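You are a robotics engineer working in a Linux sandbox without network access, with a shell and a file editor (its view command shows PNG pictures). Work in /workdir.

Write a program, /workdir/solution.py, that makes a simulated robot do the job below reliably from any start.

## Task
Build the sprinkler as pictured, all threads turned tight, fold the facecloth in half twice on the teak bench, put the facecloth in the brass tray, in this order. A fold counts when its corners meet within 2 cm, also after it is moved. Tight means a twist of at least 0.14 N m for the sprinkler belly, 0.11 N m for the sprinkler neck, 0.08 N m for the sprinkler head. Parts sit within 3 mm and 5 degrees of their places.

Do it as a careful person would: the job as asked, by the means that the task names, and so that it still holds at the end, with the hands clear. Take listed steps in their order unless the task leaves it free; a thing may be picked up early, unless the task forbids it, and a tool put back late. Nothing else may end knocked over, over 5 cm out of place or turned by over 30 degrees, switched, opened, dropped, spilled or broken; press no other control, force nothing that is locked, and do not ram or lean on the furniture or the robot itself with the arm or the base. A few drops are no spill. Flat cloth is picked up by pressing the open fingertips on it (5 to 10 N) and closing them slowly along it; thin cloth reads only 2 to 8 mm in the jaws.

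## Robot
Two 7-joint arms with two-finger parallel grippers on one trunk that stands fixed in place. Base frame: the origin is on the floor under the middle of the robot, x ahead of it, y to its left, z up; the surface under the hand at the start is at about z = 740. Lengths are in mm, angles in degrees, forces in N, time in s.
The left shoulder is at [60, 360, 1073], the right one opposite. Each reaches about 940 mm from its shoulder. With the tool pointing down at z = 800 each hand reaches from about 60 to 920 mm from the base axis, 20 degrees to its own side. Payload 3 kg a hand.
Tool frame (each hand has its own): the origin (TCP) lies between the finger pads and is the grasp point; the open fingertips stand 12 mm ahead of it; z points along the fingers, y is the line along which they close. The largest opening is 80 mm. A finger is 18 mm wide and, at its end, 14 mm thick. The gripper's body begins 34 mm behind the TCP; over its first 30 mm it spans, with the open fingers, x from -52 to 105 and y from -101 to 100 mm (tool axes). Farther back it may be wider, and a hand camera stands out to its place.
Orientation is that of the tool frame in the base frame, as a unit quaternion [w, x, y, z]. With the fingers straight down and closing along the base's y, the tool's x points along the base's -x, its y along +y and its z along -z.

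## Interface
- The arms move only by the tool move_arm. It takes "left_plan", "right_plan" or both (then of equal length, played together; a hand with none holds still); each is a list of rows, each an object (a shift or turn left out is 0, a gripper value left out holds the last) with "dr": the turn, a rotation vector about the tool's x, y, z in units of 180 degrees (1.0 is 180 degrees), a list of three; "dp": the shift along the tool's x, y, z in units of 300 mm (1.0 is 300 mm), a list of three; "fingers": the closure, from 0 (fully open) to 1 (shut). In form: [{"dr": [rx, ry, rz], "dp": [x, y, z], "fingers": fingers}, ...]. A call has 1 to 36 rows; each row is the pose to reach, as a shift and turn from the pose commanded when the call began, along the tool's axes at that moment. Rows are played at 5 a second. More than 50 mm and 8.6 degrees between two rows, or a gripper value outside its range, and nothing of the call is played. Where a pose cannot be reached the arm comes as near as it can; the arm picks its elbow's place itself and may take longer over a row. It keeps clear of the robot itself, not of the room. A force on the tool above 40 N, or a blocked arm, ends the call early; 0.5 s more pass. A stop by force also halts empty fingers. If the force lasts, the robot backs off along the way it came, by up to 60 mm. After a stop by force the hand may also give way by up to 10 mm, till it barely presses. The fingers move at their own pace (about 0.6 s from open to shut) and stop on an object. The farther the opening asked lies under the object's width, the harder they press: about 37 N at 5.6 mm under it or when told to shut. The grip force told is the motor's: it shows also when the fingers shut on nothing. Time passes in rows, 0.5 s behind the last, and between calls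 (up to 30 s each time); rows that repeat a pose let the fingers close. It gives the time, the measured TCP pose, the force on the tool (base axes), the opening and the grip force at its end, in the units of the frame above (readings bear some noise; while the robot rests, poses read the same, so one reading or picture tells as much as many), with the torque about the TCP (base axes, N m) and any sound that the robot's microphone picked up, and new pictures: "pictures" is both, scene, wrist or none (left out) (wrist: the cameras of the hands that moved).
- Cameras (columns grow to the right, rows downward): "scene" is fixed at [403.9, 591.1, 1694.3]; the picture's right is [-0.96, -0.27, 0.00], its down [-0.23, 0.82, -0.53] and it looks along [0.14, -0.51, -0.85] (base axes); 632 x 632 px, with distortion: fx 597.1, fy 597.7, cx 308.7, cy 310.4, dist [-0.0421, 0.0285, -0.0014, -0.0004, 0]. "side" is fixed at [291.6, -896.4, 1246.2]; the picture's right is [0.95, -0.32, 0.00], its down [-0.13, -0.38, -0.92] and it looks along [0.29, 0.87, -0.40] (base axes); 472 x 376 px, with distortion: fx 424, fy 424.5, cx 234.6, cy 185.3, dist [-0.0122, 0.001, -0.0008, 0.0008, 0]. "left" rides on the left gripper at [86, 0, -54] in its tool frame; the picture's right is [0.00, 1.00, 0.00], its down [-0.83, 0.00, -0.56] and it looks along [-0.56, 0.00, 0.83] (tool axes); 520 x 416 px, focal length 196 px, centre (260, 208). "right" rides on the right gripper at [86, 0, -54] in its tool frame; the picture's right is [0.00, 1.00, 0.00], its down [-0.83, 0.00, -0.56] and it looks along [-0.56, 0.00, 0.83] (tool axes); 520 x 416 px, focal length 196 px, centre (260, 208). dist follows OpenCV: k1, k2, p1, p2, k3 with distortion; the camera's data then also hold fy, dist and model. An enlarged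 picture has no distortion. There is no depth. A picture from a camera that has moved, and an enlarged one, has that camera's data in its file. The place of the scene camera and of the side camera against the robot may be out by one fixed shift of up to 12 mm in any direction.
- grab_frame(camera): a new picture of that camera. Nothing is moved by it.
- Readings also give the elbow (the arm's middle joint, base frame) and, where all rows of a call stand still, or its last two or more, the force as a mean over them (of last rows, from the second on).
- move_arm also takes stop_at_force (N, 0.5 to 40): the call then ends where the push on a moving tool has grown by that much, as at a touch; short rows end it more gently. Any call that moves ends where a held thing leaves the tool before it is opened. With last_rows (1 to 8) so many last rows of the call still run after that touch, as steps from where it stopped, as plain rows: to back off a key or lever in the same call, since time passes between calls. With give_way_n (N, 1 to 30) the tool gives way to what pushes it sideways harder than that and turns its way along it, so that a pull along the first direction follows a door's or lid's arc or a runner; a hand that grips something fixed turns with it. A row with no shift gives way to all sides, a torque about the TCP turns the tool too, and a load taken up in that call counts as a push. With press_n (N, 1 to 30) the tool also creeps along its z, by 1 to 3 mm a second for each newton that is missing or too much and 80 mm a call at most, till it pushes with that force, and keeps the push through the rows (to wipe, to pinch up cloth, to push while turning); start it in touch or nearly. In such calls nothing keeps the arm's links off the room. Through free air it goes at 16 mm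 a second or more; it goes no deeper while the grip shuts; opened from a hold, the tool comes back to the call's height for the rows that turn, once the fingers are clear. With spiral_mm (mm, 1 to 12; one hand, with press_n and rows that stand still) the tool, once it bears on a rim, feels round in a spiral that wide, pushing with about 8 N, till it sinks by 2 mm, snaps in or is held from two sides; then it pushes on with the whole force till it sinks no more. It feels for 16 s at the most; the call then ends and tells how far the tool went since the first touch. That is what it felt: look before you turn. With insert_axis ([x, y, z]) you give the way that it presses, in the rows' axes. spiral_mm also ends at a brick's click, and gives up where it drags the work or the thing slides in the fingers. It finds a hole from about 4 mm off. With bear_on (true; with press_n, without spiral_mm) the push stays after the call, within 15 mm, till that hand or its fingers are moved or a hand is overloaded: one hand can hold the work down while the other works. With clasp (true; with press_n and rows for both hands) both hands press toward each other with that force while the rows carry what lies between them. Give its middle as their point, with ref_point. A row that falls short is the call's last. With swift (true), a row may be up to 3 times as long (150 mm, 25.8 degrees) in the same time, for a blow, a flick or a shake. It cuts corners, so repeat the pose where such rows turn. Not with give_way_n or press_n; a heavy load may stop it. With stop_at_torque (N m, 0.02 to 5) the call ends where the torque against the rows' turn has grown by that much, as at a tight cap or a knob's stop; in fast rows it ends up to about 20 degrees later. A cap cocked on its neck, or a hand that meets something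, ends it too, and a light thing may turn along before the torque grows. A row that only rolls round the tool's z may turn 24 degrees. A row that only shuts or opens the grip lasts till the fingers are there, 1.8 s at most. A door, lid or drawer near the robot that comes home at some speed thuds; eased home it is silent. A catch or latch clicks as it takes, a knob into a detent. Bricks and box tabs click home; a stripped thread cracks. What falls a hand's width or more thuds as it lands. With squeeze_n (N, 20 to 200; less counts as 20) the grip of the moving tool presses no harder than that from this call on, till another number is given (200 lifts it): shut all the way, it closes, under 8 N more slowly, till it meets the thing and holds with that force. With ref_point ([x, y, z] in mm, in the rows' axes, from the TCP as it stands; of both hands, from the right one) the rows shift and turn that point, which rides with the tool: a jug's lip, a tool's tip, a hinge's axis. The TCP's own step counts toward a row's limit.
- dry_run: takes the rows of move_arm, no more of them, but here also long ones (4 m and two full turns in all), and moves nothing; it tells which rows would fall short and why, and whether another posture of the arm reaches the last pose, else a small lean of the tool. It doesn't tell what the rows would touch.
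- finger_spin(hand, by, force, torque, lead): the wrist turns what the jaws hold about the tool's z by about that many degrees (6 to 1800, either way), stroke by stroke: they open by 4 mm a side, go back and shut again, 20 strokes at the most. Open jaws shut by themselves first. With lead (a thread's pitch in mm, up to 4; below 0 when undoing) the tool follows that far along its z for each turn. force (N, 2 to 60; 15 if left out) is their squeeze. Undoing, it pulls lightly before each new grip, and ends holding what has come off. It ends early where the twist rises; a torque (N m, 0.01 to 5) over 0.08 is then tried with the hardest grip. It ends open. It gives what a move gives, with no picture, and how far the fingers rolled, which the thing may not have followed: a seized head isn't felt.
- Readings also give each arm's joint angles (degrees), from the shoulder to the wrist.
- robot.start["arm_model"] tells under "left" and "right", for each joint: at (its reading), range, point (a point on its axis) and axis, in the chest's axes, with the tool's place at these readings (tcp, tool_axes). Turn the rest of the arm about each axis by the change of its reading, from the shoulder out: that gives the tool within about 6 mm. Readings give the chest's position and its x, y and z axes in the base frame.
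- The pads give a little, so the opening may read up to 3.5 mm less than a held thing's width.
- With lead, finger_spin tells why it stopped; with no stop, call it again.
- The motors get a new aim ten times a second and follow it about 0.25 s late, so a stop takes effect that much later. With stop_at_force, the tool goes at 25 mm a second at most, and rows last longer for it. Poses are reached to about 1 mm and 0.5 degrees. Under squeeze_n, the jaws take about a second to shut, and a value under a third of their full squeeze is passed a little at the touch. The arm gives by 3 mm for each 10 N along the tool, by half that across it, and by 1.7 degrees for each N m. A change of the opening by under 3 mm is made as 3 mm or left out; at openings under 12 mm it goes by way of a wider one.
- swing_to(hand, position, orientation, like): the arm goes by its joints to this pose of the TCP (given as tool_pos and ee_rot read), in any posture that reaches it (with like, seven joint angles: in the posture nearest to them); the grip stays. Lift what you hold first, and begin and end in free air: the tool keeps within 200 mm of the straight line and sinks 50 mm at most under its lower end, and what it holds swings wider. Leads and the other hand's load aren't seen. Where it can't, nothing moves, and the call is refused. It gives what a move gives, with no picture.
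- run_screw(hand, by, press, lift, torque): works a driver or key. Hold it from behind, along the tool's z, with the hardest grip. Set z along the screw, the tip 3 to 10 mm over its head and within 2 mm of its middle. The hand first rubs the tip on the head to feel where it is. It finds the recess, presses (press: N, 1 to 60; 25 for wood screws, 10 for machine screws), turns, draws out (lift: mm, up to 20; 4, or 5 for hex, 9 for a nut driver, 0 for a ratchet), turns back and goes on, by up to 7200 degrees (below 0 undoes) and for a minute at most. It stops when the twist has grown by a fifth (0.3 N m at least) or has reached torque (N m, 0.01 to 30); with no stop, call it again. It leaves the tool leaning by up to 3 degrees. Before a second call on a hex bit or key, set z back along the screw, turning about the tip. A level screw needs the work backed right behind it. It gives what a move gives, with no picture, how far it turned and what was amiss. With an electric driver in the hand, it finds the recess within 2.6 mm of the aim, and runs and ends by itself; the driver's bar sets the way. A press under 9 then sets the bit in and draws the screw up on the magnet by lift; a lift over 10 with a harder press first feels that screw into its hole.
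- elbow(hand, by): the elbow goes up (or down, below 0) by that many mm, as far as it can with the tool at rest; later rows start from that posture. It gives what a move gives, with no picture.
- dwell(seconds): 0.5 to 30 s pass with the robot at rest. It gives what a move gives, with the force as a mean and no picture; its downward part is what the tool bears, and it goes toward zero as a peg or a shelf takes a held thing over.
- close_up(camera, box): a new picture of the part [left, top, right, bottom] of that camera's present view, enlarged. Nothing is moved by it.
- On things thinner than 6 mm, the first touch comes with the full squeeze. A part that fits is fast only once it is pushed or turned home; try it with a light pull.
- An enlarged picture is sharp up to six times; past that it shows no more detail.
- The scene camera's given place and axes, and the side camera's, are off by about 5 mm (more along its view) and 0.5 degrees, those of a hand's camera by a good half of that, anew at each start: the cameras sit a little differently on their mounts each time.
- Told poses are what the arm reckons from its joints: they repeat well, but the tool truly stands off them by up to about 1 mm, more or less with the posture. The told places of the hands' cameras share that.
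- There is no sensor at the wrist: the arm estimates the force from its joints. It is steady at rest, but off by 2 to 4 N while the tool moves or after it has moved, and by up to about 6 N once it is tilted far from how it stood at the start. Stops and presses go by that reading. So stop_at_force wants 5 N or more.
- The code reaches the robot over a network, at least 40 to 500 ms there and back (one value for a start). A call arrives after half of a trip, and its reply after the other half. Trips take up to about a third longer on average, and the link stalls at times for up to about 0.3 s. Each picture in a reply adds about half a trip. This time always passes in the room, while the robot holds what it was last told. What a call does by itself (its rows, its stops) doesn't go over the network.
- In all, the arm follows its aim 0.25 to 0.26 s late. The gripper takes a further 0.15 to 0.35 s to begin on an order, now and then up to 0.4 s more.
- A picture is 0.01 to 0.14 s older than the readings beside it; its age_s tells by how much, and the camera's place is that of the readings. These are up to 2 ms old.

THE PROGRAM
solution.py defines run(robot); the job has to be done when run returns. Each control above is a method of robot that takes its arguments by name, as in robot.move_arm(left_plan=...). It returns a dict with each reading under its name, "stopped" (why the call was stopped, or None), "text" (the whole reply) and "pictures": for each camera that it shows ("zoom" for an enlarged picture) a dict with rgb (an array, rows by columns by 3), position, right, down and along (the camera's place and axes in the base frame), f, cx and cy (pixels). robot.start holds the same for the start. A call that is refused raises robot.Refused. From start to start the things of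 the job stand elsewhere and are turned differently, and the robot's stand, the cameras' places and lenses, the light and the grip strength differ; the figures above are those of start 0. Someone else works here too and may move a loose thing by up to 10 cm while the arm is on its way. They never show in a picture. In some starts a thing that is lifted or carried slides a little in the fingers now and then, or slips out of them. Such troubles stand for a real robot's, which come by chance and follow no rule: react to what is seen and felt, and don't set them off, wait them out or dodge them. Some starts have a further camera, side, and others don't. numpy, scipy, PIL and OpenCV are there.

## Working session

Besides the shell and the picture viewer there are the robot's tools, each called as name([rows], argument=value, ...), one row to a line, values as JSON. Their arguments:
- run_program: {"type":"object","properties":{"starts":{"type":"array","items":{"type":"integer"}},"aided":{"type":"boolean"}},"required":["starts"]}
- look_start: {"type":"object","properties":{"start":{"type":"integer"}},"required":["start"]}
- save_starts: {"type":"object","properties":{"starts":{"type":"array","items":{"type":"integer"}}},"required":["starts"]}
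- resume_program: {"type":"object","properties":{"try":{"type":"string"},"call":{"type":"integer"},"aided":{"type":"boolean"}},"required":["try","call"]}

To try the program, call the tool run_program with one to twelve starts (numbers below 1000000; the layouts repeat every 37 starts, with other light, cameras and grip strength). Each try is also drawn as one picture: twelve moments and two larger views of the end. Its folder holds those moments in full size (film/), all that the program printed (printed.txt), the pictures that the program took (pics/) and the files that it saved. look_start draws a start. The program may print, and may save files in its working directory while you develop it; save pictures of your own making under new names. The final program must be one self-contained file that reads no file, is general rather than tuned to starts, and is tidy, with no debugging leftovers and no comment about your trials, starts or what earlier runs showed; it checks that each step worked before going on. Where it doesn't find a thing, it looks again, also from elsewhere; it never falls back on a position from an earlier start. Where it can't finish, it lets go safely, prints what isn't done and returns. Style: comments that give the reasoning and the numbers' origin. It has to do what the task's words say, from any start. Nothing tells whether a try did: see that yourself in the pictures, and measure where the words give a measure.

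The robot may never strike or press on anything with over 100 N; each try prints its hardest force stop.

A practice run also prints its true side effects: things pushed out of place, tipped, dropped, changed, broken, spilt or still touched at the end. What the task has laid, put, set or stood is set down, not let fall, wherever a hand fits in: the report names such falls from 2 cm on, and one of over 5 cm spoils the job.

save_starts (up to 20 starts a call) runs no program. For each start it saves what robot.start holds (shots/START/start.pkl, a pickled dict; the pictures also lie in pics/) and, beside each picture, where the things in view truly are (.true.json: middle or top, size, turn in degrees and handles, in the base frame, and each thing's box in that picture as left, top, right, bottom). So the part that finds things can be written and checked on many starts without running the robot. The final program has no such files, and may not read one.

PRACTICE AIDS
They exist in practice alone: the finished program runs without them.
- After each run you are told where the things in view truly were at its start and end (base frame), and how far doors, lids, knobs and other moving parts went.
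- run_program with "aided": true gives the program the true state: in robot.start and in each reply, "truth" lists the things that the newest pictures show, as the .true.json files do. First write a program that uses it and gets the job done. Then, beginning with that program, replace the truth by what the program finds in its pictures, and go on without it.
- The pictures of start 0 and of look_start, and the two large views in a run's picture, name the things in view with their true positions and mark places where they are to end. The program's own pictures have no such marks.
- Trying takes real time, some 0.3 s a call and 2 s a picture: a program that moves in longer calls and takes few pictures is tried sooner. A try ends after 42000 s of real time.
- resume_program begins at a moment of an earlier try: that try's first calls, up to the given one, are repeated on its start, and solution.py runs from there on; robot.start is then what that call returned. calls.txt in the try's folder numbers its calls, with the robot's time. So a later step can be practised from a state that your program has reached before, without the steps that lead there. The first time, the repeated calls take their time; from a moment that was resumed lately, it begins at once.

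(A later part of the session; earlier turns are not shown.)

```bash
cd /workdir && sed -n 280,530p src/75_fold.py && cat src/90_run.py dev.py ef.py e23.py
```

```text
        if not corner:
            arms.move('right', leaned('right', pose_at(line.at(470, 50, 90), yaw)), stride=20)
            probe('drawn', line)
            self.let_go()
            self.free_corner = (None, 45)
        return bool(corner)

    def take_diagonal(self):
        """The left hand takes the corner that trails."""
        arms, line = self.arms, self.trail_line()
        arms.raise_elbow('right')
        # The left hand comes in low and leaning back, under the right elbow.
        self.go('left', leaned('left', pose_at(line.at(0, -220, 200), line.yaw), 20), WIDE_OPEN)
        arms.move('left', leaned('left', pose_at(line.at(0, -20, 190), line.yaw), 20))
        corner = self.corner_near('left', line.at(70, 30), 150, line.yaw + 180 + np.arange(-70, 71, 5))
        log('  trailing', (corner.tip - line.start) @ line.axes.T, corner.way - line.yaw - 180, corner.clear, 'yaw', arms.pose('right')[3])
        probe('trail', line)
        check(corner.clear > 0.5, 'no corner trailed')
        # It is next taken up by this corner, or dropped afresh, lest one fold lead to another.
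        self.free_corner = (corner.tip, 60 * (self.attempt % 3 < 2))
        check(norm((arms.pose('right')[:3] - corner.tip)[:2]) > 335, 'it did not hang by a corner')
        check(self.take_corner('left', corner, (-45, -45, -80)), 'the pinches missed the trailing corner')
        self.free_corner = (corner.tip, 0)

    def both(self, edge, span, *stations, lean_above=190):
        """Ways for both hands, a span apart along an edge, through (across, height) stations."""
        ways = {hand: [] for hand in HANDS}
        for across, height in stations:
            half = np.sqrt(span ** 2 - np.ptp(height * self.hang) ** 2) / 2
            for hand, side, share in zip(HANDS, (-1, 1), self.hang):
                pose = pose_at(edge.at(edge.length / 2 + side * half, across, height * share), edge.yaw + 90 * (side + 1))
                # Held high, the left hand leans back to keep out of the right arm's way.
                ways[hand].append(leaned(hand, pose, 18 * (hand == 'left' and height > lean_above)))
        return ways

    def span(self):
        return norm((self.arms.pose('left') - self.arms.pose('right'))[:3])

    def carry_both(self, edge, span, *stations, stride=20, **options):
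        self.arms.move_all(self.both(edge, span, *stations, **options), stride=stride)
        check(all(map(self.holds, HANDS)), 'it slipped from a hand')

    def take_long_edge(self):
        """Lays the cloth down from its diagonal, changes the right hand to the next corner and
        spreads the long edge that this gives. Returns the hands' span."""
        arms, line = self.arms, self.trail_line()
        span = line.length  # the diagonal less the two pinches; on the bias the cloth stretches easily
        arms.move('left', leaned('left', shifted(arms.pose('left'), UP * 70), 10), stride=20)
        self.carry_both(line, span, (-40, 300), (-125, 280))
        # The two free corners hang 200 mm under the diagonal, each a third of the way from one end.
        self.carry_both(line, span, (-115, 235), (-50, 205), (35, 165), (100, 110), (110, 55), lean_above=0)
        self.release(['right'], 48)
        straighten(arms, self.room, 'right', 60)  # wound up, the arm would come to meet the left one
        arms.move('right', leaned('right', pose_at(line.at(255, -20, 170), 180)), opening=WIDE_OPEN)
        corner = self.corner_near('right', line.at(300, -60), 100, line.yaw + 80 + np.arange(-35, 36, 5))
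        stripe = stripe_shown(self.eyes.whole('right'), corner)
        log('  third', (corner.tip - line.start) @ line.axes.T, corner.way - line.yaw - 80, corner.clear, 'stripe', stripe)
        probe('third', line)
        check(corner.clear > 0.6, 'no third corner was seen')
        if stripe < 0.03:
            # The other half would hook over the edge. Hung by that half's corner, it falls the other way.
            self.free_corner = (line.at(120, -30), 90)
            raise Mishap('its halves fell the wrong way round')
        check(self.take_corner('right', corner, (165, 165, 120)), 'the pinches missed the third corner')
        arms.move('right', leaned('right', shifted(arms.pose('right'), UP * 80)), stride=20)
        edge = self.strip_edge()
        self.carry_both(edge, min(self.span(), 330), (40, 330))
        taut = not arms.glide(self.both(edge, 410, (40, 330)), stride=1.5, stop_at_force=6)
        log('  stretched', taut, self.span(), [arms.width(hand) for hand in HANDS])
        probe('stretched', edge)
        check(taut and self.span() > 320, 'the hands did not hold a long edge')
        return self.span() - 8

    def find_tail(self, least_clear=0.945, slack=12):
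        """The trailing edge, or None if it is not straight; and how clear its two corners are.

        A corner that is tucked under is blunt, and it makes the edge shorter.
        """
        edge = self.strip_edge()
        near, far = [self.corner_near(hand, edge.at(along + 10, 25), 75, edge.yaw + way + np.arange(-30, 31, 3))
                     for hand, along, way in (('left', 0, 135), ('right', CLOTH_LONG, 45))]
        tail, clear = Edge(near.tip, far.tip), np.array([near.clear, far.clear])
        log('  tail', (near.tip - edge.start) @ edge.axes.T, (far.tip - edge.start) @ edge.axes.T, tail.length,
            near.way - tail.yaw - 135, far.way - tail.yaw - 45, near.clear, far.clear, 'hang', self.hang)
        probe('tail', tail)
        return tail if clear.min() > least_clear and abs(tail.length - CLOTH_LONG) < slack else None, clear

    def lay_tail(self, span):
        """Draws the hanging cloth down to the right till its lower edge lies straight. Returns that."""
        edge = self.strip_edge()
        for _ in range(5):
            # Set down steeply, the edge would tuck under; so it touches at a slant and is drawn on.
            self.carry_both(edge, span, (-25, 305), (-25, 288), stride=15)
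            drawn = 115 + 25 * (self.hang.min() < 1)  # a lower hand must go farther to draw as much
            self.carry_both(edge, span, (0, 268), (60, 246), (drawn, 205), (drawn + 15, 130), stride=25)
            tail, clear = self.find_tail()
            if tail:
                return tail
            check(clear.max() > 0.65, 'it hung in a tangle')
            self.carry_both(edge, span, (80, 230), (20, 305))
            # Where the jaws have gathered more cloth, the corner hangs higher and touches too late.
            self.hang[clear.argmin()] -= 0.11
        raise Mishap('its edge did not come to lie straight')

    def change_edges(self, span):
        """Lets the held edge go and takes the cloth up by the straight one. Returns the new span."""
        arms, edge = self.arms, self.strip_edge()
        # Let go this far out, the upper part falls clear of the edge.
        self.carry_both(edge, span, (195, 100), (200, 55))
        self.release(HANDS, SINGLE.opening)
        self.hang[:] = 1
        for _ in range(4):
            arms.move_all(self.both(edge, CLOTH_LONG - 2 * FROM_CORNER, (90, 160)))
            tail = self.find_tail(0.9, 15)[0]
            check(tail, 'its edge did not stay straight')
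            span = tail.length - 2 * FROM_CORNER
            arms.move_all(self.both(tail, span, (0, 100)))
            if self.pinch('left', pose_at(tail.at(FROM_CORNER, 0), tail.yaw), tail.yaw - 90, SINGLE):
                if self.pinch('right', pose_at(tail.at(FROM_CORNER + span, 0), tail.yaw + 180), tail.yaw - 90, SINGLE):
                    self.carry_both(tail, span - 2, (45, 60), (70, 200), (15, 305))
                    return span - 2
                self.release(['left'], SINGLE.opening)
        raise Mishap('the pinches missed its corners')

    def fold_lengthwise(self, span):
        """Lays one long edge on the other. Returns the lower one."""
        self.lay_tail(span)
        for _ in range(4):  # only pinches made on a straight edge hold the cloth truly enough
            span = self.change_edges(span)
            tail = self.lay_tail(span)
            if self.hang.min() == 1 and abs(tail.yaw - STRIP_YAW) < 2.5:
                break
        else:
            raise Mishap('it did not hang evenly')
        # Let go just over the lower layer, the pinched rim flips out 26 mm beyond the jaws. The
        # upper layer is laid a little toward the robot: in the second fold it has the shorter way.
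        aim = Edge(tail.at(TUNE['along'], TUNE['near']), tail.at(tail.length + TUNE['along'], TUNE['far']))
        self.carry_both(aim, span, (25, 65), (0, 38), (0, 26), stride=10)
        probe('laid', tail)
        self.release(HANDS, SINGLE.opening)
        self.arms.move('left', leaned('left', pose_at(tail.at(FROM_CORNER, -170, 280), tail.yaw), 10))
        self.park_left()
        return tail

    def inspect(self, edge, layers, floor=0.0):
        """Looks straight down on the folded cloth. Returns its open edge, if the layers match."""
        length, width = 2 * CLOTH_LONG / layers, CLOTH_SHORT / 2
        self.arms.move('right', pose_at(edge.at(length / 4 + 100, width / 2, 190), edge.yaw + 90, 10), opening=WIDE_OPEN)
        view = self.eyes.closer('right', edge.at([-40, length + 40], [[-40], [width + 40]]).reshape(-1, 3))
        corners = measure_piece(view, edge, length, width, floor + layers * CLOTH_THICK)
        lengths, widths = corners[[1, 3], 0] - corners[[0, 2], 0], corners[2:, 1] - corners[:2, 1]
        # A layer that lies off its place makes the outline longer or wider by about as much.
        check(np.abs(lengths - length).max() < 20 and np.abs(widths - width).max() < 15, 'its layers did not match')
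        return Edge(edge.at(*corners[0]), edge.at(*corners[1]))

    def scoop_up(self, scoop, edge, along, finger):
        """Scoops with the inner fingertip this far along an edge."""
        arms, poses = self.arms, scoop.poses(edge, along, scoop.pile, finger)
        arms.move('right', shifted(poses[0], UP * 60), opening=scoop.openings[0])
        arms.feel('right', shifted(poses[0], UP))
        for _ in range(6):  # a jolt in the pile may stop the call; it then goes on from where it was
            step = np.abs(scoop.openings - arms.width('right')).argmin()
            arms.grip(['right'], scoop.openings[step], press_n=10)
            poses[:, 2] += arms.pose('right')[2] - poses[step, 2]
            rows = arms.rows('right', np.vstack([poses[step], poses[step:], poses[[-1] * 4]]))
            # The jaws are slower than the arm, so their orders run a row ahead.
            openings = np.r_[scoop.openings[step + 1:], scoop.pile - 3.5, scoop.pile - 7.5, [0] * 4]
            rows = [{**row, 'fingers': closure(opening)} for row, opening in zip(rows, openings)]
            if arms.play({'right': rows}, press_n=10):
                break
        log('  pinched right', scoop.openings[0], 'z', poses[0][2] - BENCH, arms.pose('right')[2] - poses[-1][2], 'w', arms.width('right'), 'q6', arms.joints('right')[5])
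        probe('scooped', edge)
        if not scoop.least < arms.width('right') < scoop.most:
            self.let_down(scoop, scoop.poses(edge, along, scoop.pile + 5, finger))
            raise Mishap('the scoop missed a layer')

    def let_down(self, scoop, poses):
        """Goes through the poses of a scoop backward, which lays the end flat again, and rises."""
        arms, poses = self.arms, poses[::-1]
        arms.move('right', poses[0], stride=12)
        rows = arms.rows('right', np.vstack([poses[:1], poses, poses[-1:]]))
        openings = np.r_[scoop.openings[-2::-1], [scoop.openings[0]] * 3]
        arms.play({'right': [{**row, 'fingers': closure(opening)} for row, opening in zip(rows, openings)]})
        arms.move('right', shifted(poses[-1], UP * 35), pose_at(poses[-1][:3] + UP * 100, poses[-1][3]), stride=15)

    def fold_across(self, strip):
        """Lays the strip's far end on its near end. Returns the open edge of the pad."""
        outline = self.inspect(strip, 2)
        overhang = (strip.start - outline.at(outline.length, 0)) @ strip.axes[1]
        check(overhang < 14, 'its upper layer lay askew')
        self.arms.swing('right', ELBOW_OUT)
        self.scoop_up(DOUBLE, strip, strip.length - DOUBLE.inset, NEAR_FINGER)
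        # The end goes over in an arch, a little lower than would pull at the fold.
        self.arms.move('right', DOUBLE.pose(strip, strip.length - DOUBLE.inset - 15, 48, NEAR_FINGER),
                       DOUBLE.pose(strip, strip.length / 2, 138, FAR_FINGER, tilt=0), stride=12)
        probe('arch', strip)
        # What the upper layer overhangs at the far end is shared out between the two sides.
        pad = Edge(*strip.at([0, CLOTH_LONG / 2], 0.6 * overhang + TUNE['aside']))
        self.arms.move('right', DOUBLE.pose(pad, TUNE['land'] + 30, 63, FAR_FINGER, tilt=TUNE['tilt']), stride=12)
        check(self.holds('right'), 'it slipped from the hand')
        self.let_down(DOUBLE, DOUBLE.poses(pad, TUNE['land'], TUNE['high'], FAR_FINGER, tilt=TUNE['tilt']))
        return self.inspect(pad, 4)

    def find_tray(self):
        layout = self.room.layout
        self.go('right', pose_at(at_height(layout.tray.centre, 1060) + [0, -80, 0], 70), WIDE_OPEN)
        layout.tray = find_tray([self.eyes.whole('right')])
        probe('tray', layout.tray)
        return layout.tray

    def put_in_tray(self, pad):
        """Takes the pad by its open end, which keeps the corners together, and lays it in the tray."""
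        tray, floor, inset = self.find_tray(), TRAY_FLOOR - BENCH, FOURFOLD.inset
        self.go('left', pose_at(LOOKOUT, bearing(pad.start - LOOKOUT)), WIDE_OPEN)
        self.go('right', pose_at(pad.at(150, 70, 190), pad.yaw + 90))
        # This near the shoulder the forearm would line up with the fingers, and the wrist lose a joint.
        self.arms.swing('right', ELBOW_OUT)
        log('  swung', self.arms.joints('right'), self.arms.pose('right'))
        pad = self.inspect(pad, 4)
        self.scoop_up(FOURFOLD, pad, inset, FAR_FINGER)

        def carry(edge, *stations, stride):
            self.arms.move('right', *[FOURFOLD.pose(edge, *station, FAR_FINGER) for station in stations], stride=stride)
            check(self.holds('right'), 'it slipped from the hand')

        # The far corner hangs 180 mm under the jaws; the pad is peeled off and laid on at a slant.
        carry(pad, (inset + 12, 55), (130, 137), stride=12)
        # The jaws' width does not tell if the lowest layer was missed; it would still lie there.
        view = self.eyes.closer('left', pad.at([-80, 150], [[-50], [110]]).reshape(-1, 3))
        left = sample(np.float32(cloth_measure(view)), view.project(pad.at(*np.mgrid[30:75, 10:36], CLOTH_THICK))) > 0
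        log('  left behind', left.mean())
        probe('lifted', pad)
        check(left.mean() < 0.25, 'the scoop missed the lowest layer')
        carry(pad, (163, 182), (183, 222), stride=12)
        start = tray.centre + np.array([-pad.length, CLOTH_SHORT / 2]) / 2 @ tray.axes
        # Held off its middle, the pad hangs askew, and lands turned to the left by 9 degrees.
        line = Edge(start, start + heading(tray.yaw - TUNE['swing']))
        carry(line, (233, 242), (233, 212), stride=25)
        carry(line, (223, 182), (173, 142), stride=15)
        carry(line, (inset + 40, floor + 75), stride=12)
        # Tilted the other way, the jaws let the lowest layer fall open before it touches the floor.
        self.let_down(FOURFOLD, FOURFOLD.poses(line, inset + 5, floor + FOURFOLD.pile + TUNE['drop'], FAR_FINGER, -22))
        pad = self.inspect(Edge(start, start + tray.axes[0]), 4, floor)
        probe('oblique', (self, pad))
        outline = pad.at([0, pad.length], [[0], [CLOTH_SHORT / 2]])
        check(self.find_tray().outside(outline).max() < -5, "it lay on the tray's rim")
        return pad


# ---------------------------------------------------------------- the job
def leave_off(arms, let_go):
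    """Ends with nothing in the hands and with the hands clear, as far as the arms can still move."""
    for _ in range(3):
        try:
            return let_go()
        except Mishap as mishap:
            print(f'Letting go: {mishap}.')
    for hand in HANDS:  # the plain way: down till what is held bears on something, open, and up
        with contextlib.suppress(Mishap):
            if arms.reply[hand + '_finger_force'] > 5:
                arms.feel(hand, at_height(arms.pose(hand), BENCH + 25))
                arms.grip([hand], WIDE_OPEN)
            arms.rise(hand, OVER_ALL)


def run(robot):
    arms = Arms(robot)
    eyes = Eyes(arms)
    builder = Builder(arms, eyes)
    if not builder.build():
        # The steps have to be taken in their order, so the cloth stays as it lies.
        leave_off(arms, builder.free_the_hand)
        missing = ', '.join(step.shape.name for step in STEPS[builder.built:])
        print(f'Not done: the sprinkler (it lacks: {missing}), folding the facecloth, putting it in the tray.')
        return
    folder = Folder(arms, eyes, builder.room)
    folded = folder.fold()
    leave_off(arms, folder.let_go)
    print('Done.' if folded else 'The sprinkler is built. Not done: folding the facecloth, putting it in the tray.')


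# ---- dev hooks
import builtins, pickle, time
SPY=None
def fmt(a):
    if isinstance(a,Part):
        t=SPY.truth.get(a.shape.name) if SPY else None
        e=' err%s/%d'%(fmt(a.at(SH0[a.shape.name].height/2)-t['centre']),t['tilt']) if t else ''
        return '%s%s t%.0f az%.0f%s'%(a.shape.name,fmt(a.centre.round()),a.tilt,bearing(a.axis),e)
    if isinstance(a,(np.ndarray,list,tuple)): return '['+' '.join(fmt(x) for x in a)+']'
    if isinstance(a,(float,np.floating)): return ('%.2f'%a if abs(a)<1 else '%.1f'%a).rstrip('0').rstrip('.')
    return str(a)
SH0={s.name:s for s in (FOOT,BELLY,THIMBLE,NECK,COLLAR,HEAD)}
def log(*a):
    with open('log.txt','a') as f: builtins.print('%4.0f'%(SPY.t if SPY else 0),'#%d'%(SPY.n if SPY else 0),*map(fmt,a),file=f)
def print(*a):
    log('PRINT',*a); builtins.print(*a)
def extra(r):
    std=('time_s','left_','right_','chest','left joints','right joints','stops so far','head pan','hardest press')
    return [l[:200] for l in r['text'].split('\n') if not l.startswith(std)]
class Spy:
    def __init__(s,robot):
        global SPY; SPY=s
        s.robot=robot; s.start=robot.start; s.Refused=robot.Refused; s.truth={}; s.shots=[]; s.moves=[]; s.tag=''; s.t=0; s.n=0; s.w=80; s.note(robot.start)
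    def note(s,r):
        s.t=r.get('time_s') or s.t; s.w={h:r.get(h+'_grip_width') for h in HANDS} if r.get('left_grip_width') is not None else s.w
        for t in r.get('truth') or []: s.truth[t['name'].split()[-1] if t['name']!='towel tray' else 'towel']=t
    def __getattr__(s,name):
        f=getattr(s.robot,name)
        def call(**kw):
            r=f(**kw); s.note(r); s.n+=1
            if name in('grab_frame','close_up'):
                for p in r['pictures'].values():
                    s.shots.append((s.n,{k:v for k,v in p.items() if k!='rgb'},dict(s.truth),s.w.get(kw['camera'],80)))
            elif name!='dry_run':
                s.moves.append((s.n,name,kw,{k:v for k,v in r.items() if k not in('pictures','truth')}))
                e=[x for x in extra(r) if 'changed by as much' not in x and x.strip()]
                if e: log('   !',e)
            return r
        return call
    def dump(s): pickle.dump(s.shots,open('shots.pkl','wb')); pickle.dump(({k:v for k,v in s.start.items() if k!='pictures'},s.moves),open('moves.pkl','wb'))
def guarded(f):
    def run(robot):
        R=Spy(robot)
        try: f(R)
        except Exception:
            import traceback; log(traceback.format_exc())
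        finally: R.dump()
    return run
def true_room(A,T):
    L=Layout.__new__(Layout); b=T['board']; t=T['tray']; l=T['leaflet']; B=T['bench']['top']
    L.board=Oblong(b['centre'],b['yaw']+90,BOARD_SIZE); L.tray=Oblong(t['centre'],t['yaw']+90,TRAY_SIZE)
    L.leaflet=Oblong(np.array(l['centre'])-83*heading(l['yaw']+90),l['yaw']+90,(30,420)); L.front=B[0]-399; L.wall=B[1]+650
    room=Room(L,A.chain); room.parts['foot']=stack_at(np.array(T['foot']['centre']),5)
    return room
def true_corners(tag='',camera='scene'):
    SPY.truth.pop('facecloth',None)
    for c in (camera,'right','left'):
        SPY.grab_frame(camera=c)
        if 'facecloth' in SPY.truth: break
    t=SPY.truth['facecloth']; C=np.array(t['own_corners'],float)
    if tag: log(tag,C.round(),'open',t['lies_open'],'top',t['top_z'])
    return C
HEAPS=np.array([[704,-246,515,-354],[684,-247,483,-332],[725,-187,582,-333],[737,-280,624,-464],[649,-425,464,-555],[651,-269,481,-411],[630,-316,434,-398],[771,-332,567,-401],[662,-291,469,-396],[814,-305,614,-367],[679,-233,563,-405],[587,-252,380,-331],[612,-318,495,-483],[701,-219,527,-353],[646,-187,477,-335],[635,-211,490,-341],[603,-316,468,-459],[609,-222,429,-343],[666,-256,469,-328],[687,-291,504,-419],[729,-224,544,-341],[755,-194,563,-284],[718,-334,538,-450],[616,-169,452,-315],[733,-302,622,-501],[670,-261,484,-370],[592,-218,425,-359],[631,-246,483,-403],[731,-375,546,-491],[688,-211,517,-330],[621,-198,430,-288],[665,-201,556,-398],[627,-328,454,-451],[684,-203,540,-345],[735,-326,571,-472],[774,-217,584,-333],[764,-239,589,-365]])
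def layout_index(C): return int(norm(HEAPS-np.r_[C[1][:2],C[3][:2]]).argmin())
def probe(tag,o):
    if tag=='tray':
        t=SPY.truth.get('tray')
        if t: log('   tray err',(o.centre-t['centre'])[:2],wrap(2*(o.yaw-t['yaw']-90))/2)
        return
    if tag=='oblique':
        F,pad=o; F.eyes.closer('left',pad.at([-20,60],[[-20],[60]],[[[0]],[[40]]]).reshape(-1,3)); return
    if tag=='done': log('DONE'); return after(*o)
    if tag in('tail','piece','corner','trail','third') and 'facecloth' in SPY.truth: C=np.array(SPY.truth['facecloth']['own_corners'],float)
    else:
        try: C=true_corners('','scene' if tag in('stretched','steep') else 'right')
        except KeyError: return
    if tag=='corner': k=norm(C-o.tip).argmin(); log('   corner',o.tip[:2],o.way,o.clear,'T',k,(C[k]-o.tip).round()); return
    d=spatial.distance.squareform(spatial.distance.pdist(C[:,:2])); t=SPY.truth['facecloth']
    log('   T',tag,((C-o.start)@o.axes.T).round(),'max',d.max().round(),'open',t['lies_open'],'top',t['top_z']-BENCH)
def after(F,pad): pass
def dev_folder(R):
    A=Arms(R); E=Eyes(A); T=dict(R.truth)
    if 'leaflet' not in T: T['leaflet']=dict(centre=[T['board']['centre'][0]+400,T['board']['centre'][1],0],yaw=-90)
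    room=true_room(A,T); foot=room.parts['foot']=stack_at(np.array(T['foot']['centre']),0)
    views=[]; spot=at_height(foot.centre+[-60,150,0],1040); b=bearing(foot.centre-spot)
    for d in (-25,25):
        A.move('left',pose_at(spot,b+d)); views.append(E.closer('left',foot.envelope(18)))
    m=np.zeros(6); align(views,foot,(0,0,0,0),(12,8,6,4,3,2,1.5,1,0.7,0.7),m); E.mount['left']=m
    return Folder(A,E,room)
def attempts(F,n,rest=lambda F,span:F.put_in_tray(F.fold_across(F.fold_lengthwise(span)))):
    for _ in range(n):
        try: rest(F,F.spread_out()); log('DONE'); return True
        except Mishap as m: print('Facecloth:',m)
        finally: F.attempt+=1
whole=run
def after(F,pad):
    if getattr(F,'again',0) or SPY.t>1500: return
    F.again=1
    for F.attempt in range(F.attempt+1,F.attempt+4):
        try: F.put_in_tray(F.fold_across(F.fold_lengthwise(F.spread_out()))); log('DONE'); return
        except Mishap as m: print('Facecloth:',m)
run=guarded(whole)
```

```bash
cd /workdir && cat tools/f5.py && python3 tools/f5.py 056 && cat tools/sc.py tools/seq.py
```

```text
# f5.py RUN...: per cycle, layers relative to the bottom one after fold 1, fold 2 and the carry
import sys,glob,re,numpy as np
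from scipy.spatial.distance import pdist
def arr(s): return np.array([float(x) if x not in('-','') else 0 for x in re.sub(r'[\[\]]','',s).split(' ')])
f=lambda v:'(%3.0f,%3.0f)'%tuple(v[:2])
ALL=[]
for run in sys.argv[1:]:
  for d in sorted(glob.glob(f'/workdir/runs/{run}_start*')):
    order=None; cur=None
    for l in open(d+'/log.txt'):
        m=re.match(r'\s*(\d+) #(\d+)\s+(.*)',l)
        if not m: continue
        n,t=m[2],m[3]
        if t.startswith('T tail'):
            C=arr(re.search(r'\[\[.*\]\]',t)[0]).reshape(4,3); low=np.argsort(C[:,2])[:2]; a,b=low[np.argsort(C[low,0])]; order=[a,a^1,b^1,b]; cur=dict(tag=f'{d.split("start")[1]}#{n}',g='A' if a in(0,3) else 'B',P=[],w=[],O=[],end='')
        elif t.startswith('piece') and cur: cur['O'].append(arr(re.search(r'\[\[.*?\]\]',t)[0]).reshape(4,2))
        elif t.startswith('pinched right') and ' q6 ' in t and cur: cur['w'].append(t.split()[t.split().index('w')+1])
        elif t.startswith('T piece') and cur:
            if not cur['P']: ALL.append(cur)
            cur['P'].append(arr(re.search(r'\[\[.*\]\]',t)[0]).reshape(4,3)[order])
        elif cur and t.startswith(('DONE','PRINT')): cur['end']=t.replace('PRINT Facecloth: ','')[:18]; cur=None
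if __name__=='__main__':
  for c in sorted(ALL,key=lambda c:c['g']):
    P=c['P']; s=f"{c['g']} {c['tag']:7s} {f(P[0][1]-P[0][0])}{f(P[0][2]-P[0][3])}"
    for k in (2,3):
        if len(P)>k or (k==2 and len(P)==2): Q=P[min(k,len(P)-1)]; s+=' |'+''.join(f(q-Q[0]) for q in Q[1:])+' %2.0f'%pdist(Q[:,:2]).max()
    print(s,*c['w'],c['end'])
A 0#502   ( -3, 14)( -9, -1) |( -5,  7)( -3, 10)( 10, 12) 16 |( -7, 12)( -3,  8)(  3,  6) 14 7.8 14.6 DONE
A 0#732   ( -4, -7)(-16, -4) |( -5, -8)(-10,-11)(  0, -9) 15 |( -9,  1)( -7, -7)( -1,-10) 14 8.6 16.1 DONE
A 20#659  ( -5,  6)(-11,  0) |( -5,  0)( -7,  0)(  3, -4) 11 |(-11, 12)( -8,  9)(  0,  5) 16 8.5 16.7 DONE
A 27#554  ( -6,-26)(-11,-23) its layers did not
A 28#603  ( -3,  6)(-14, -7) |( -6,  0)(-12, -6)( -3, -2) 13 |( -9, 10)( -8,  0)(  6,  2) 17 8.6 16.9 DONE
A 29#851  (  0, -1)(-12, -3) |(  0, -6)(-17, -2)( -4, -4) 17 7.3 10.1 the scoop missed a
A 31#831  ( -3,  0)(-13, -6) |( -4, -2)(-15, -7)( -4, -3) 17 7.9 13.4 the scoop missed t
A 31#969  ( -1, -3)(-14,-10) |( -2, -6)(-11,-10)( -4, -4) 15 7.4 11.8 the scoop missed t
A 31#1113 ( -5, -4)(-13, -7) |( -5, -5)(-14, -6)( -2, -2) 15 7.6 11 the scoop missed a
A 31#1388 ( -3, -4)(-12, -1) |( -3, -4)(-11, -2)( -3, -3) 11 7.9 10.7 the scoop missed a
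A 31#1603 ( -2, -1)(-15, -2) 6.5 the scoop missed a
B 10#717  ( -2, -4)(-15,  0) |( -1, -4)( -9, -1)(  1, -4) 10 |( -1,  0)( -5,  2)( 10, -2) 16 7.8 12.2 DONE
B 20#958  ( -4, -5)(-15,-12) |( -5, -5)(-10, -9)( -3,  2) 13 |( -8,  7)( -6,  2)( -2,  8) 11 8.5 17.4 DONE
B 22#569  ( -2, -5)(-16, -7) |( -3, -5)(-15, -7)( -1, -1) 17 |( -6,  4)( -7,  2)( 10,  2) 17 7.3 14 DONE
B 27#709  ( -2,  1)(-13,  2) |( -3, -1)(-12,  0)( -2, -4) 12 |( -1,  4)(-10,  8)(  7,  2) 18 7.7 18.4 DONE
B 29#641  ( -4, -7)(-17,-10) |( -4, -8)( -6,-14)(  2, -3) 15 |(-11,  3)( -5, -1)(  3,  7) 15 8.4 13.6 DONE
B 3#592   ( -4, -5)(-14, -1) |( -4, -6)( -4,-12)(  1, -9) 13 |( -7, -4)( -3,-12)(  2, -9) 12 9 14.9 DONE
B 31#487  ( -3, -6)(-13, -0) |( -3, -7)(-15, -8)( -6, -5) 17 7.9 14.6 the scoop missed t
B 31#1725 ( -1, -1)(-13, -2) |( -1, -1)(-15, -1)( -2, -3) 15 7.2 12.4 the scoop missed t
B 31#2161 (  2, -1)(-10,  3) 7 the scoop missed a
B 31#2456 ( -1, -1)(-13, -2) |( -3, -1)(-10,  1)( -4,  2) 10 8.4 10.8 the scoop missed a
import pickle,glob,sys,numpy as np
np.set_printoptions(formatter={'float':lambda x:'%4.0f'%x},linewidth=200)
for run in sys.argv[1:]:
  for d in sorted(glob.glob(f'/workdir/runs/{run}_start*')):
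    st,mv=pickle.load(open(d+'/moves.pkl','rb'))
    for (a,b) in zip(mv,mv[1:]):
        n,name,kw,r=b
        if name=='move_arm' and kw.get('press_n')==10 and len(kw.get('right_plan',[]))>=17 and 'dp' in kw['right_plan'][0] and r['right_tool_pos'][0]<620:
            q0,q1=np.array(a[3]['right_joint angles']),np.array(r['right_joint angles'])
            print('%7s'%(d.split('start')[1]+'#%d'%n),'STOP' if r['stopped'] else '    ',np.array(a[3]['right_tool_pos']),q0,q1-q0,np.array(a[3]['right_contact_force']),np.array(r['right_contact_force']),'%.1f'%(r['time_s']-a[3]['time_s']),r['right_grip_width'])
# seq.py RUN [starts]: one compact line per attempt
import sys,glob,re,numpy as np
def arr(s): return np.array([float(x) if x not in('-','') else 0 for x in re.sub(r'[\[\]]','',s).split(' ')])
for d in sorted(glob.glob(f'/workdir/runs/{sys.argv[1]}_start*')):
    if sys.argv[2:] and d.split('start')[1] not in sys.argv[2:]: continue
    print('==',d.split('/')[-1]); out=''
    for l in open(d+'/log.txt'):
        m=re.match(r'\s*(\d+) #(\d+)\s+(.*)',l)
        if not m: out+=' TB:'+l.strip()[:80]; continue
        n,t=m[2],m[3]
        if t.startswith('heap'): out+=f' #{n} H%s/%s'%(t.split()[-1],t.split()[-3])
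        elif t.startswith('corner') and ' T ' in t:
            k,e=re.search(r'T (\d) (\[.*\])',t).groups(); e=np.linalg.norm(arr(e)[:2]); out+=f' c{k}'+(f'({e:.0f})' if e>9 else '')
        elif t.startswith('pinched'): w=t.split(); out+=f' {w[1][0].upper()}{w[7]}'
        elif t.startswith('trailing'): w=re.sub(r'[\[\]]','',t).split(); out+=' trail(%.0f,%.0f,%s)'%(float(w[1]),float(w[2]),w[5])
        elif t.startswith('third'): w=re.sub(r'[\[\]]','',t).split(); out+=f' #{n} 3rd(%.0f,%.0f,%s,s%s)'%(float(w[1]),float(w[2]),w[5],w[7])
        elif t.startswith('stretched'): out+=' span%.0f'%float(t.split()[2])
        elif t.startswith('tail'): w=re.sub(r'[\[\]]','',t).split(); out+=' t(%.0f,%.0f|%.0f|%s,%s)'%(float(w[2]),float(w[5]),float(w[7]),w[10][1:],w[11][1:])
        elif t.startswith('piece'): out+=' P'
        elif t.startswith('!'): out+=f' !#{n}'+re.sub(r'hand out of reach, approached as far as the arm can|the commanded pose is now the measured one','',t[2:])[:75]
        elif t.startswith(('PRINT','DONE')): print(out,'=>',t.replace('PRINT Facecloth: ',''),m[1]+'s'); out=''
    if out: print(out)
```

```bash
cd /workdir && grep -E "PRINT|pinched right (50|66) z|left behind|!|swung|DONE" runs/056_start31/log.txt | grep -vE "pinched right 50 z .* lean" | cut -c1-170 | head -150
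```

```text
  74 #34    ! [left hand out of reach, approached as far as the arm can: row 1]
 503 #306    ! [left hand out of reach, approached as far as the arm can: row 1]
 686 #411    ! [right hand out of reach, approached as far as the arm can: row 1]
 894 #500   pinched right 50 z 16.8 -2.1 w 7.9 q6 69.6
 920 #514   swung [-81 50 92.6 139.3 -59.7 62.2 -18.9] [512.7 -277 930.5 70.5 -0.07 0.09]
 933 #520   pinched right 66 z 21.5 -3.8 w 14.6 q6 47
 936 #523   left behind 0.99
 936 #524 PRINT Facecloth: the scoop missed the lowest layer.
 952 #530    ! [left hand out of reach, approached as far as the arm can: row 1]
 963 #535    ! [right hand out of reach, approached as far as the arm can: row 1]
1058 #567    ! [right hand out of reach, approached as far as the arm can: row 1]
1128 #599 PRINT Facecloth: it hung in a tangle.
1241 #640    ! [right hand out of reach, approached as far as the arm can: row 1]
1281 #657 PRINT Facecloth: its halves fell the wrong way round.
1349 #679    ! [right hand out of reach, approached as far as the arm can: row 1]
1411 #704    ! [stopped in row 9 (right hand): the held thing left the tool; the commanded pose is now the measured one]
1466 #734 PRINT Facecloth: its edge did not come to lie straight.
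1503 #752    ! [stopped in row 4 (right hand): the held thing left the tool; the commanded pose is now the measured one]
1579 #777    ! [right hand out of reach, approached as far as the arm can: row 1]
1643 #802    ! [stopped in row 8 (right hand): the held thing left the tool; the commanded pose is now the measured one]
1742 #844   pinched right 50 z 16.6 -2.5 w 7.9 q6 70
1770 #858   swung [-81.4 51.1 92.8 139.3 -60.6 63.2 -19.6] [511.9 -280.1 930.2 71.4 -0.07 0.09]
1781 #864   pinched right 66 z 21.4 -4 w 13.4 q6 47.1
1785 #867   left behind 1
1785 #868 PRINT Facecloth: the scoop missed the lowest layer.
1799 #874    ! [left hand out of reach, approached as far as the arm can: row 1]
1809 #879    ! [right hand out of reach, approached as far as the arm can: row 1]
2091 #982   pinched right 50 z 16.6 -2.4 w 7.4 q6 69.8
2119 #996   swung [-81 50.6 92.6 139.4 -60.5 62.5 -20.7] [512.8 -277.5 930 72.8 -0.12 -0.23]
2128 #1002    ! [stopped in row 6 (right hand): the force on the tool passed its limit at 51 N (the readings are from after the stop); the commanded pose is now the measu
2130 #1004    ! [stopped in row 2 (right hand): the force on the tool passed its limit at 70 N (the readings are from after the stop); the commanded pose is now the measu
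2133 #1006    ! [stopped in row 2 (right hand): the force on the tool passed its limit at 40 N (the readings are from after the stop); the commanded pose is now the measu
2137 #1008   pinched right 66 z 16.8 0.32 w 11.8 q6 46.1
2140 #1011   left behind 1
2140 #1012 PRINT Facecloth: the scoop missed the lowest layer.
2155 #1018    ! [left hand out of reach, approached as far as the arm can: row 1]
2166 #1023    ! [right hand out of reach, approached as far as the arm can: row 1]
2273 #1062    ! [right hand out of reach, approached as far as the arm can: row 1]
2430 #1126   pinched right 50 z 16.8 -2.9 w 7.6 q6 70.2
2456 #1140   swung [-82.7 51.1 93.4 140.2 -60.8 63.1 -21.9] [508.1 -283.8 930.6 73.5 0.07 -0.09]
2465 #1146    ! [stopped in row 5 (right hand): the force on the tool passed its limit at 54 N (the readings are from after the stop); the commanded pose is now the measu
2467 #1148    ! [stopped in row 2 (right hand): the force on the tool passed its limit at 40 N (the readings are from after the stop); the commanded pose is now the measu
2470 #1150    ! [stopped in row 2 (right hand): the force on the tool passed its limit at 56 N (the readings are from after the stop); the commanded pose is now the measu
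2472 #1152    ! [stopped in row 2 (right hand): the force on the tool passed its limit at 53 N (the readings are from after the stop); the commanded pose is now the measu
2476 #1154   pinched right 66 z 16.7 2.3 w 11 q6 46.1
2483 #1158 PRINT Facecloth: the scoop missed a layer.
2486 #1161    ! [left hand out of reach, approached as far as the arm can: row 1]
2496 #1166    ! [right hand out of reach, approached as far as the arm can: row 1]
2605 #1205    ! [right hand out of reach, approached as far as the arm can: row 1]
2654 #1224 PRINT Facecloth: its halves fell the wrong way round.
2716 #1246    ! [right hand out of reach, approached as far as the arm can: row 1]
2721 #1249 PRINT Facecloth: it did not hang by a corner.
2877 #1309    ! [right hand out of reach, approached as far as the arm can: row 1]
2882 #1312 PRINT Facecloth: it did not hang by a corner.
2946 #1335    ! [right hand out of reach, approached as far as the arm can: row 1]
3109 #1401   pinched right 50 z 16.6 -2.3 w 7.9 q6 69.7
3135 #1415   swung [-81.7 51.1 92.8 139.5 -60.7 62.9 -20.1] [511.9 -281.4 929.8 71.7 -0.16 0.03]
3144 #1421    ! [stopped in row 5 (right hand): the force on the tool passed its limit at 42 N (the readings are from after the stop); the commanded pose is now the measu
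3147 #1423    ! [stopped in row 2 (right hand): the force on the tool passed its limit at 45 N (the readings are from after the stop); the commanded pose is now the measu
3149 #1425    ! [stopped in row 2 (right hand): the force on the tool passed its limit at 48 N (the readings are from after the stop); the commanded pose is now the measu
3154 #1427   pinched right 66 z 17.2 1.1 w 10.7 q6 46.5
3162 #1431 PRINT Facecloth: the scoop missed a layer.
3165 #1434    ! [left hand out of reach, approached as far as the arm can: row 1]
3175 #1439    ! [right hand out of reach, approached as far as the arm can: row 1]
3194 #1447    ! [stopped in row 4 (right hand): the held thing left the tool; the commanded pose is now the measured one]
3261 #1472    ! [right hand out of reach, approached as far as the arm can: row 1]
3315 #1491 PRINT Facecloth: its halves fell the wrong way round.
3380 #1514    ! [right hand out of reach, approached as far as the arm can: row 1]
3629 #1617   pinched right 50 z 16.7 -2 w 6.5 q6 71.1
3636 #1621 PRINT Facecloth: the scoop missed a layer.
3646 #1628    ! [right hand out of reach, approached as far as the arm can: row 1]
3762 #1669    ! [right hand out of reach, approached as far as the arm can: row 1]
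3915 #1738   pinched right 50 z 16.9 -2.4 w 7.2 q6 70.6
3942 #1752   swung [-81 50.6 92.8 139.3 -60.2 63.1 -21.6] [511.7 -278.1 930.3 73.6 0.32 -0.05]
3950 #1758    ! [stopped in row 2 (right hand): the force on the tool passed its limit at 53 N (the readings are from after the stop); the commanded pose is now the measu
3953 #1760    ! [stopped in row 2 (right hand): the force on the tool passed its limit at 63 N (the readings are from after the stop); the commanded pose is now the measu
3955 #1762    ! [stopped in row 2 (right hand): the force on the tool passed its limit at 40 N (the readings are from after the stop); the commanded pose is now the measu
3956 #1763    ! [stopped in row 1 (right hand): the force on the tool passed its limit at 44 N (the readings are from after the stop); the commanded pose is now the measu
3959 #1764   pinched right 66 z 20.5 -3.8 w 12.4 q6 46.6
3963 #1767   left behind 1
3963 #1768 PRINT Facecloth: the scoop missed the lowest layer.
3982 #1774    ! [left hand out of reach, approached as far as the arm can: row 1]
3992 #1779    ! [right hand out of reach, approached as far as the arm can: row 1]
4063 #1807    ! [stopped in row 8 (right hand): the held thing left the tool; the commanded pose is now the measured one]
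4085 #1812    ! [right hand out of reach, approached as far as the arm can: row 1]
4139 #1831 PRINT Facecloth: its halves fell the wrong way round.
4199 #1854    ! [right hand out of reach, approached as far as the arm can: row 1]
4324 #1908 PRINT Facecloth: its edge did not come to lie straight.
4360 #1925    ! [stopped in row 6 (right hand): the held thing left the tool; the commanded pose is now the measured one]
4454 #1961 PRINT Facecloth: it did not hang by a corner.
4514 #1985    ! [right hand out of reach, approached as far as the arm can: row 1]
4519 #1988 PRINT Facecloth: it did not hang by a corner.
4625 #2029    ! [right hand out of reach, approached as far as the arm can: row 1]
4664 #2046 PRINT Facecloth: no third corner was seen.
4699 #2063    ! [stopped in row 4 (right hand): the held thing left the tool; the commanded pose is now the measured one]
4818 #2102    ! [right hand out of reach, approached as far as the arm can: row 1]
4980 #2174   pinched right 50 z 16.9 -2.8 w 7 q6 70.6
4987 #2178 PRINT Facecloth: the scoop missed a layer.
4997 #2185    ! [right hand out of reach, approached as far as the arm can: row 1]
5108 #2225    ! [right hand out of reach, approached as far as the arm can: row 1]
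5114 #2228 PRINT Facecloth: it did not hang by a corner.
5284 #2294    ! [right hand out of reach, approached as far as the arm can: row 1]
5336 #2313 PRINT Facecloth: its halves fell the wrong way round.
5416 #2343    ! [stopped in row 8 (left hand): the held thing left the tool; the commanded pose is now the measured one]
5449 #2352 PRINT Facecloth: its halves fell the wrong way round.
5519 #2378    ! [right hand out of reach, approached as far as the arm can: row 1]
5748 #2469   pinched right 50 z 16.8 -1.9 w 8.4 q6 70.7
5774 #2483   swung [-80.3 51.2 92 138.5 -60.4 63.3 -21.3] [516.2 -278.8 929 72.9 0.05 0.32]
5783 #2489    ! [stopped in row 5 (right hand): the force on the tool passed its limit at 40 N (the readings are from after the stop); the commanded pose is now the measu
5788 #2491   pinched right 66 z 20.1 0.07 w 10.8 q6 46.2
5796 #2495 PRINT Facecloth: the scoop missed a layer.
5799 #2498    ! [left hand out of reach, approached as far as the arm can: row 1]
5802 #2499 PRINT The sprinkler is built. Not done: folding the facecloth, putting it in the tray.
```

```bash
cd /workdir && ls runs/056_start31 runs/056_start31/pics 2>/dev/null | head -20; awk '{n=substr($2,2)+0} (n>=514&&n<=524)||(n>=858&&n<=868)||(n>=1140&&n<=1158)||(n>=1415&&n<=1431)||(n>=2483&&n<=2495)' runs/056_start31/log.txt | grep -v '!' | cut -c1-230; cat e24.py e25.py; python3 tools/sc.py 056
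```

```text
runs/056_start31:
calls.txt
film.png
log.txt
moves.pkl
printed.txt
shots.pkl
solution.py
 920 #514   swung [-81 50 92.6 139.3 -59.7 62.2 -18.9] [512.7 -277 930.5 70.5 -0.07 0.09]
 921 #516   piece [[0 0] [201 -0] [-2.4 140] [193 142]] 1 L [201 195.4] W [140 142] rough 1.4
 921 #516    T piece [[-3 -1 13] [6 2 29] [12 7 3] [9 0 9]] max 17 open 0.27 top 34
 933 #520   pinched right 66 z 21.5 -3.8 w 14.6 q6 47
 933 #521    T scooped [[46 1 9] [36 3 51] [51 10 5] [49 2 10]] max 16 open 0.24 top 56
 936 #523   left behind 0.99
 936 #524    T lifted [[117 1 131] [108 4 172] [16 6 9] [120 3 131]] max 104 open 0.21 top 172
 936 #524 PRINT Facecloth: the scoop missed the lowest layer.
1770 #858   swung [-81.4 51.1 92.8 139.3 -60.6 63.2 -19.6] [511.9 -280.1 930.2 71.4 -0.07 0.09]
1770 #860   piece [[-1 0] [201 -0] [-2 141] [197 143]] 1 L [202 199] W [141 143] rough 1.4
1770 #860    T piece [[8 2 23] [-3 -2 12] [8 3 8] [12 5 3]] max 16 open 0.28 top 35
1781 #864   pinched right 66 z 21.4 -4 w 13.4 q6 47.1
1781 #865    T scooped [[44 1 51] [45 -0 12] [48 5 6] [46 10 4]] max 10 open 0.24 top 52
1785 #867   left behind 1
1785 #868    T lifted [[115 2 172] [116 1 133] [121 7 128] [16 6 3]] max 105 open 0.2 top 173
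1785 #868 PRINT Facecloth: the scoop missed the lowest layer.
2456 #1140   swung [-82.7 51.1 93.4 140.2 -60.8 63.1 -21.9] [508.1 -283.8 930.6 73.5 0.07 -0.09]
2457 #1142   piece [[-1 -0] [201 -1] [1 137] [199 141]] 1 L [202 198] W [137 142] rough 1.5
2457 #1142    T piece [[8 2 23] [-4 -2 13] [5 -1 8] [10 4 3]] max 16 open 0.27 top 36
2476 #1154   pinched right 66 z 16.7 2.3 w 11 q6 46.1
2476 #1155    T scooped [[41 4 53] [40 -1 16] [45 2 9] [43 8 5]] max 10 open 0.24 top 57
2483 #1158 PRINT Facecloth: the scoop missed a layer.
3135 #1415   swung [-81.7 51.1 92.8 139.5 -60.7 62.9 -20.1] [511.9 -281.4 929.8 71.7 -0.16 0.03]
3136 #1417   piece [[-1 1] [200 -1] [3 141] [199 141]] 1 L [201 196] W [140 142] rough 1.4
3136 #1417    T piece [[6 3 26] [-2 4 17] [6 2 8] [9 6 3]] max 12 open 0.27 top 31
3154 #1427   pinched right 66 z 17.2 1.1 w 10.7 q6 46.5
3154 #1428    T scooped [[40 6 54] [41 3 25] [43 0 12] [46 10 11]] max 10 open 0.24 top 56
3162 #1431 PRINT Facecloth: the scoop missed a layer.
5774 #2483   swung [-80.3 51.2 92 138.5 -60.4 63.3 -21.3] [516.2 -278.8 929 72.9 0.05 0.32]
5775 #2485   piece [[-0 1] [199 -1] [-7 141] [193 141]] 1 L [199 200] W [140 142] rough 1.4
5775 #2485    T piece [[5 1 8] [8 2 3] [4 4 25] [-2 3 16]] max 10 open 0.27 top 42
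5788 #2491   pinched right 66 z 20.1 0.07 w 10.8 q6 46.2
5788 #2492    T scooped [[44 1 14] [42 8 7] [37 4 56] [41 1 25]] max 8 open 0.23 top 56
5796 #2495 PRINT Facecloth: the scoop missed a layer.
@guarded
def run(R):
    R.grab_frame(camera='scene'); A=Arms(R); E=Eyes(A); T=dict(R.truth)
    if 'leaflet' not in T: T['leaflet']=dict(centre=[T['board']['centre'][0]+400,T['board']['centre'][1],0],yaw=-90)
    room=true_room(A,T); F=Folder(A,E,room); F.calibrated=True; A.yaw_near['right']=70
    C=true_corners(); c=C[C[:,2].argmin()]
    try: F.put_in_tray(Edge(c,c+198*heading(-19))); log('DONE')
    except Mishap as m: print(m)
    F.let_go()
@guarded
def run(R):
    A=Arms(R); A.yaw_near['right']=70; p=A.pose('right')
    pad=Edge(np.zeros(3),heading(p[3]-90)); s=(p-FOURFOLD.pose(pad,61,76.5,FAR_FINGER,0))[:3]; pad=Edge(s,s+198*heading(p[3]-90))
    def trial(name,press=10,less=0,rowpress=True,n=8,hold=False,**opt):
        S=FOURFOLD; poses=np.array([S.pose(pad,61,S.pile,1*FAR_FINGER,k,S.tilts[k]-less) for k in range(len(S.openings))])
        A.move('right',shifted(poses[0],UP*25),opening=66,**opt); A.feel('right',shifted(poses[0],UP)); A.grip(['right'],66,press_n=press)
        poses[:,2]+=A.pose('right')[2]-poses[0,2]
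        rows=A.rows('right',np.vstack([poses[0],poses[:n]])); op=S.openings[1:n+2]*(not hold)+66*hold
        ok=A.play({'right':[{**r,'fingers':closure(o)} for r,o in zip(rows,op)]},**({'press_n':press} if rowpress else {}))
        log(name,ok,poses[0,2]-BENCH,A.width('right'),A.reply['right_contact_force'],[l for l in A.reply['text'].split('\n') if l.startswith('hardest')])
        A.move('right',shifted(A.pose('right'),UP*25))
    trial('base',n=4); trial('nojaw',n=4,hold=True); trial('less1.5',less=1.5,n=4); trial('less3',less=3,n=4); trial('press5',press=5,n=4); trial('norowpress',rowpress=False,n=4)
    trial('squeeze',n=4,squeeze_n=60); trial('squeeze2',n=4,squeeze_n=30); trial('base',n=4,squeeze_n=200)
  0#535      [ 412 -229  762] [ -60   50   64  152 -106   46   18] [   1   -0   -1   -1   -8    0    5] [  -2   -1    8] [  -6    1    8] 5.0 14.6
  0#765      [ 424 -205  762] [ -53   48   62  148 -101   45   27] [   2   -2   -1   -1   -6    2    4] [  -1   -0    9] [  -4   -1    9] 5.0 16.1
 10#750 STOP [ 402 -215  762] [ -57   49   64  152 -104   46   26] [   0   -0    0    0   -0    0    1] [  -1    1    9] [   2   -1    3] 1.7 51.4
 20#692      [ 403 -223  764] [ -60   49   64  153 -105   46   22] [   2   -1   -2   -2   -9    2    6] [   1   -2    7] [  -4   -0    9] 4.9 16.7
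 20#991      [ 396 -229  761] [ -62   50   65  154 -106   48   24] [   1   -1   -0   -1   -6    1    4] [  -0   -3    8] [  -4   -2   10] 4.8 17.4
 22#604      [ 456 -224  761] [ -56   51   62  145 -100   45   16] [   2   -1   -1   -1   -8    1    7] [  -4   -2    8] [  -4    2    8] 4.6 14.0
 27#742 STOP [ 405 -168  761] [ -46   48   62  148 -100   46   29] [   2   -2   -1    0   -6    2    6] [   0   -0   11] [  -0    2    4] 3.2 30.9
 28#636      [ 456 -272  762] [ -69   57   65  148 -105   51    8] [   2   -1   -1   -1   -9   -0    6] [   0   -3   11] [  -4    1   11] 5.0 16.9
 29#674      [ 407 -165  761] [ -45   47   62  148  -99   45   29] [   2   -2   -1   -0   -6    2    6] [  -0   -4   10] [  -2   -2   11] 5.0 13.6
 29#884 STOP [ 402 -175  761] [ -50   50   64  150 -103   47   24] [   0   -0    0    0   -0    0    1] [  -1   -1   10] [   1   -1    3] 1.3 59.1
 29#886      [ 402 -176  761] [ -50   50   64  150 -103   47   24] [   1   -2   -0   -1   -7    1    6] [   0   -2   11] [   0   -1   11] 4.4 10.1
  3#625      [ 420 -238  762] [ -60   49   63  151 -104   46   22] [   2   -1   -1   -1   -8    2    6] [   0    3    9] [  -4    2    8] 4.7 14.9
 31#520      [ 412 -193  762] [ -51   48   63  149 -102   46   26] [   2   -1   -1   -1   -7    1    5] [   1    0    9] [  -4    4    8] 5.3 14.6
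 31#864      [ 409 -197  761] [ -52   48   63  150 -102   46   25] [   2   -1   -1   -1   -7    2    6] [  -3   -2    8] [  -4    2    8] 4.7 13.4
31#1002 STOP [ 407 -194  761] [ -52   48   62  150 -102   45   24] [   1   -1    0    0   -2    1    2] [  -2    0   10] [   2    2    1] 1.8 43.4
31#1146 STOP [ 403 -204  761] [ -55   48   63  151 -104   45   22] [   0   -0   -0    0   -3    0    2] [  -1    2   10] [  -0    2    2] 1.8 48.6
31#1421 STOP [ 407 -200  761] [ -54   49   63  150 -103   46   24] [   0   -0   -0    0   -2    0    2] [  -1   -1    9] [   1    2    2] 1.8 47.6
31#1758 STOP [ 404 -198  761] [ -54   48   63  151 -103   46   23] [   0   -0    0    0   -1    0    1] [  -0    2    9] [   5    0    7] 1.1 57.0
31#1760 STOP [ 405 -198  760] [ -53   48   63  151 -104   46   24] [   0   -0    0    0   -2    0    2] [   2    0   10] [   1    3    3] 1.1 49.0
31#2489 STOP [ 412 -200  762] [ -53   48   63  150 -103   45   22] [   1   -0   -0    0   -2    0    2] [  -2    0   11] [   1    2    4] 1.7 49.9
```

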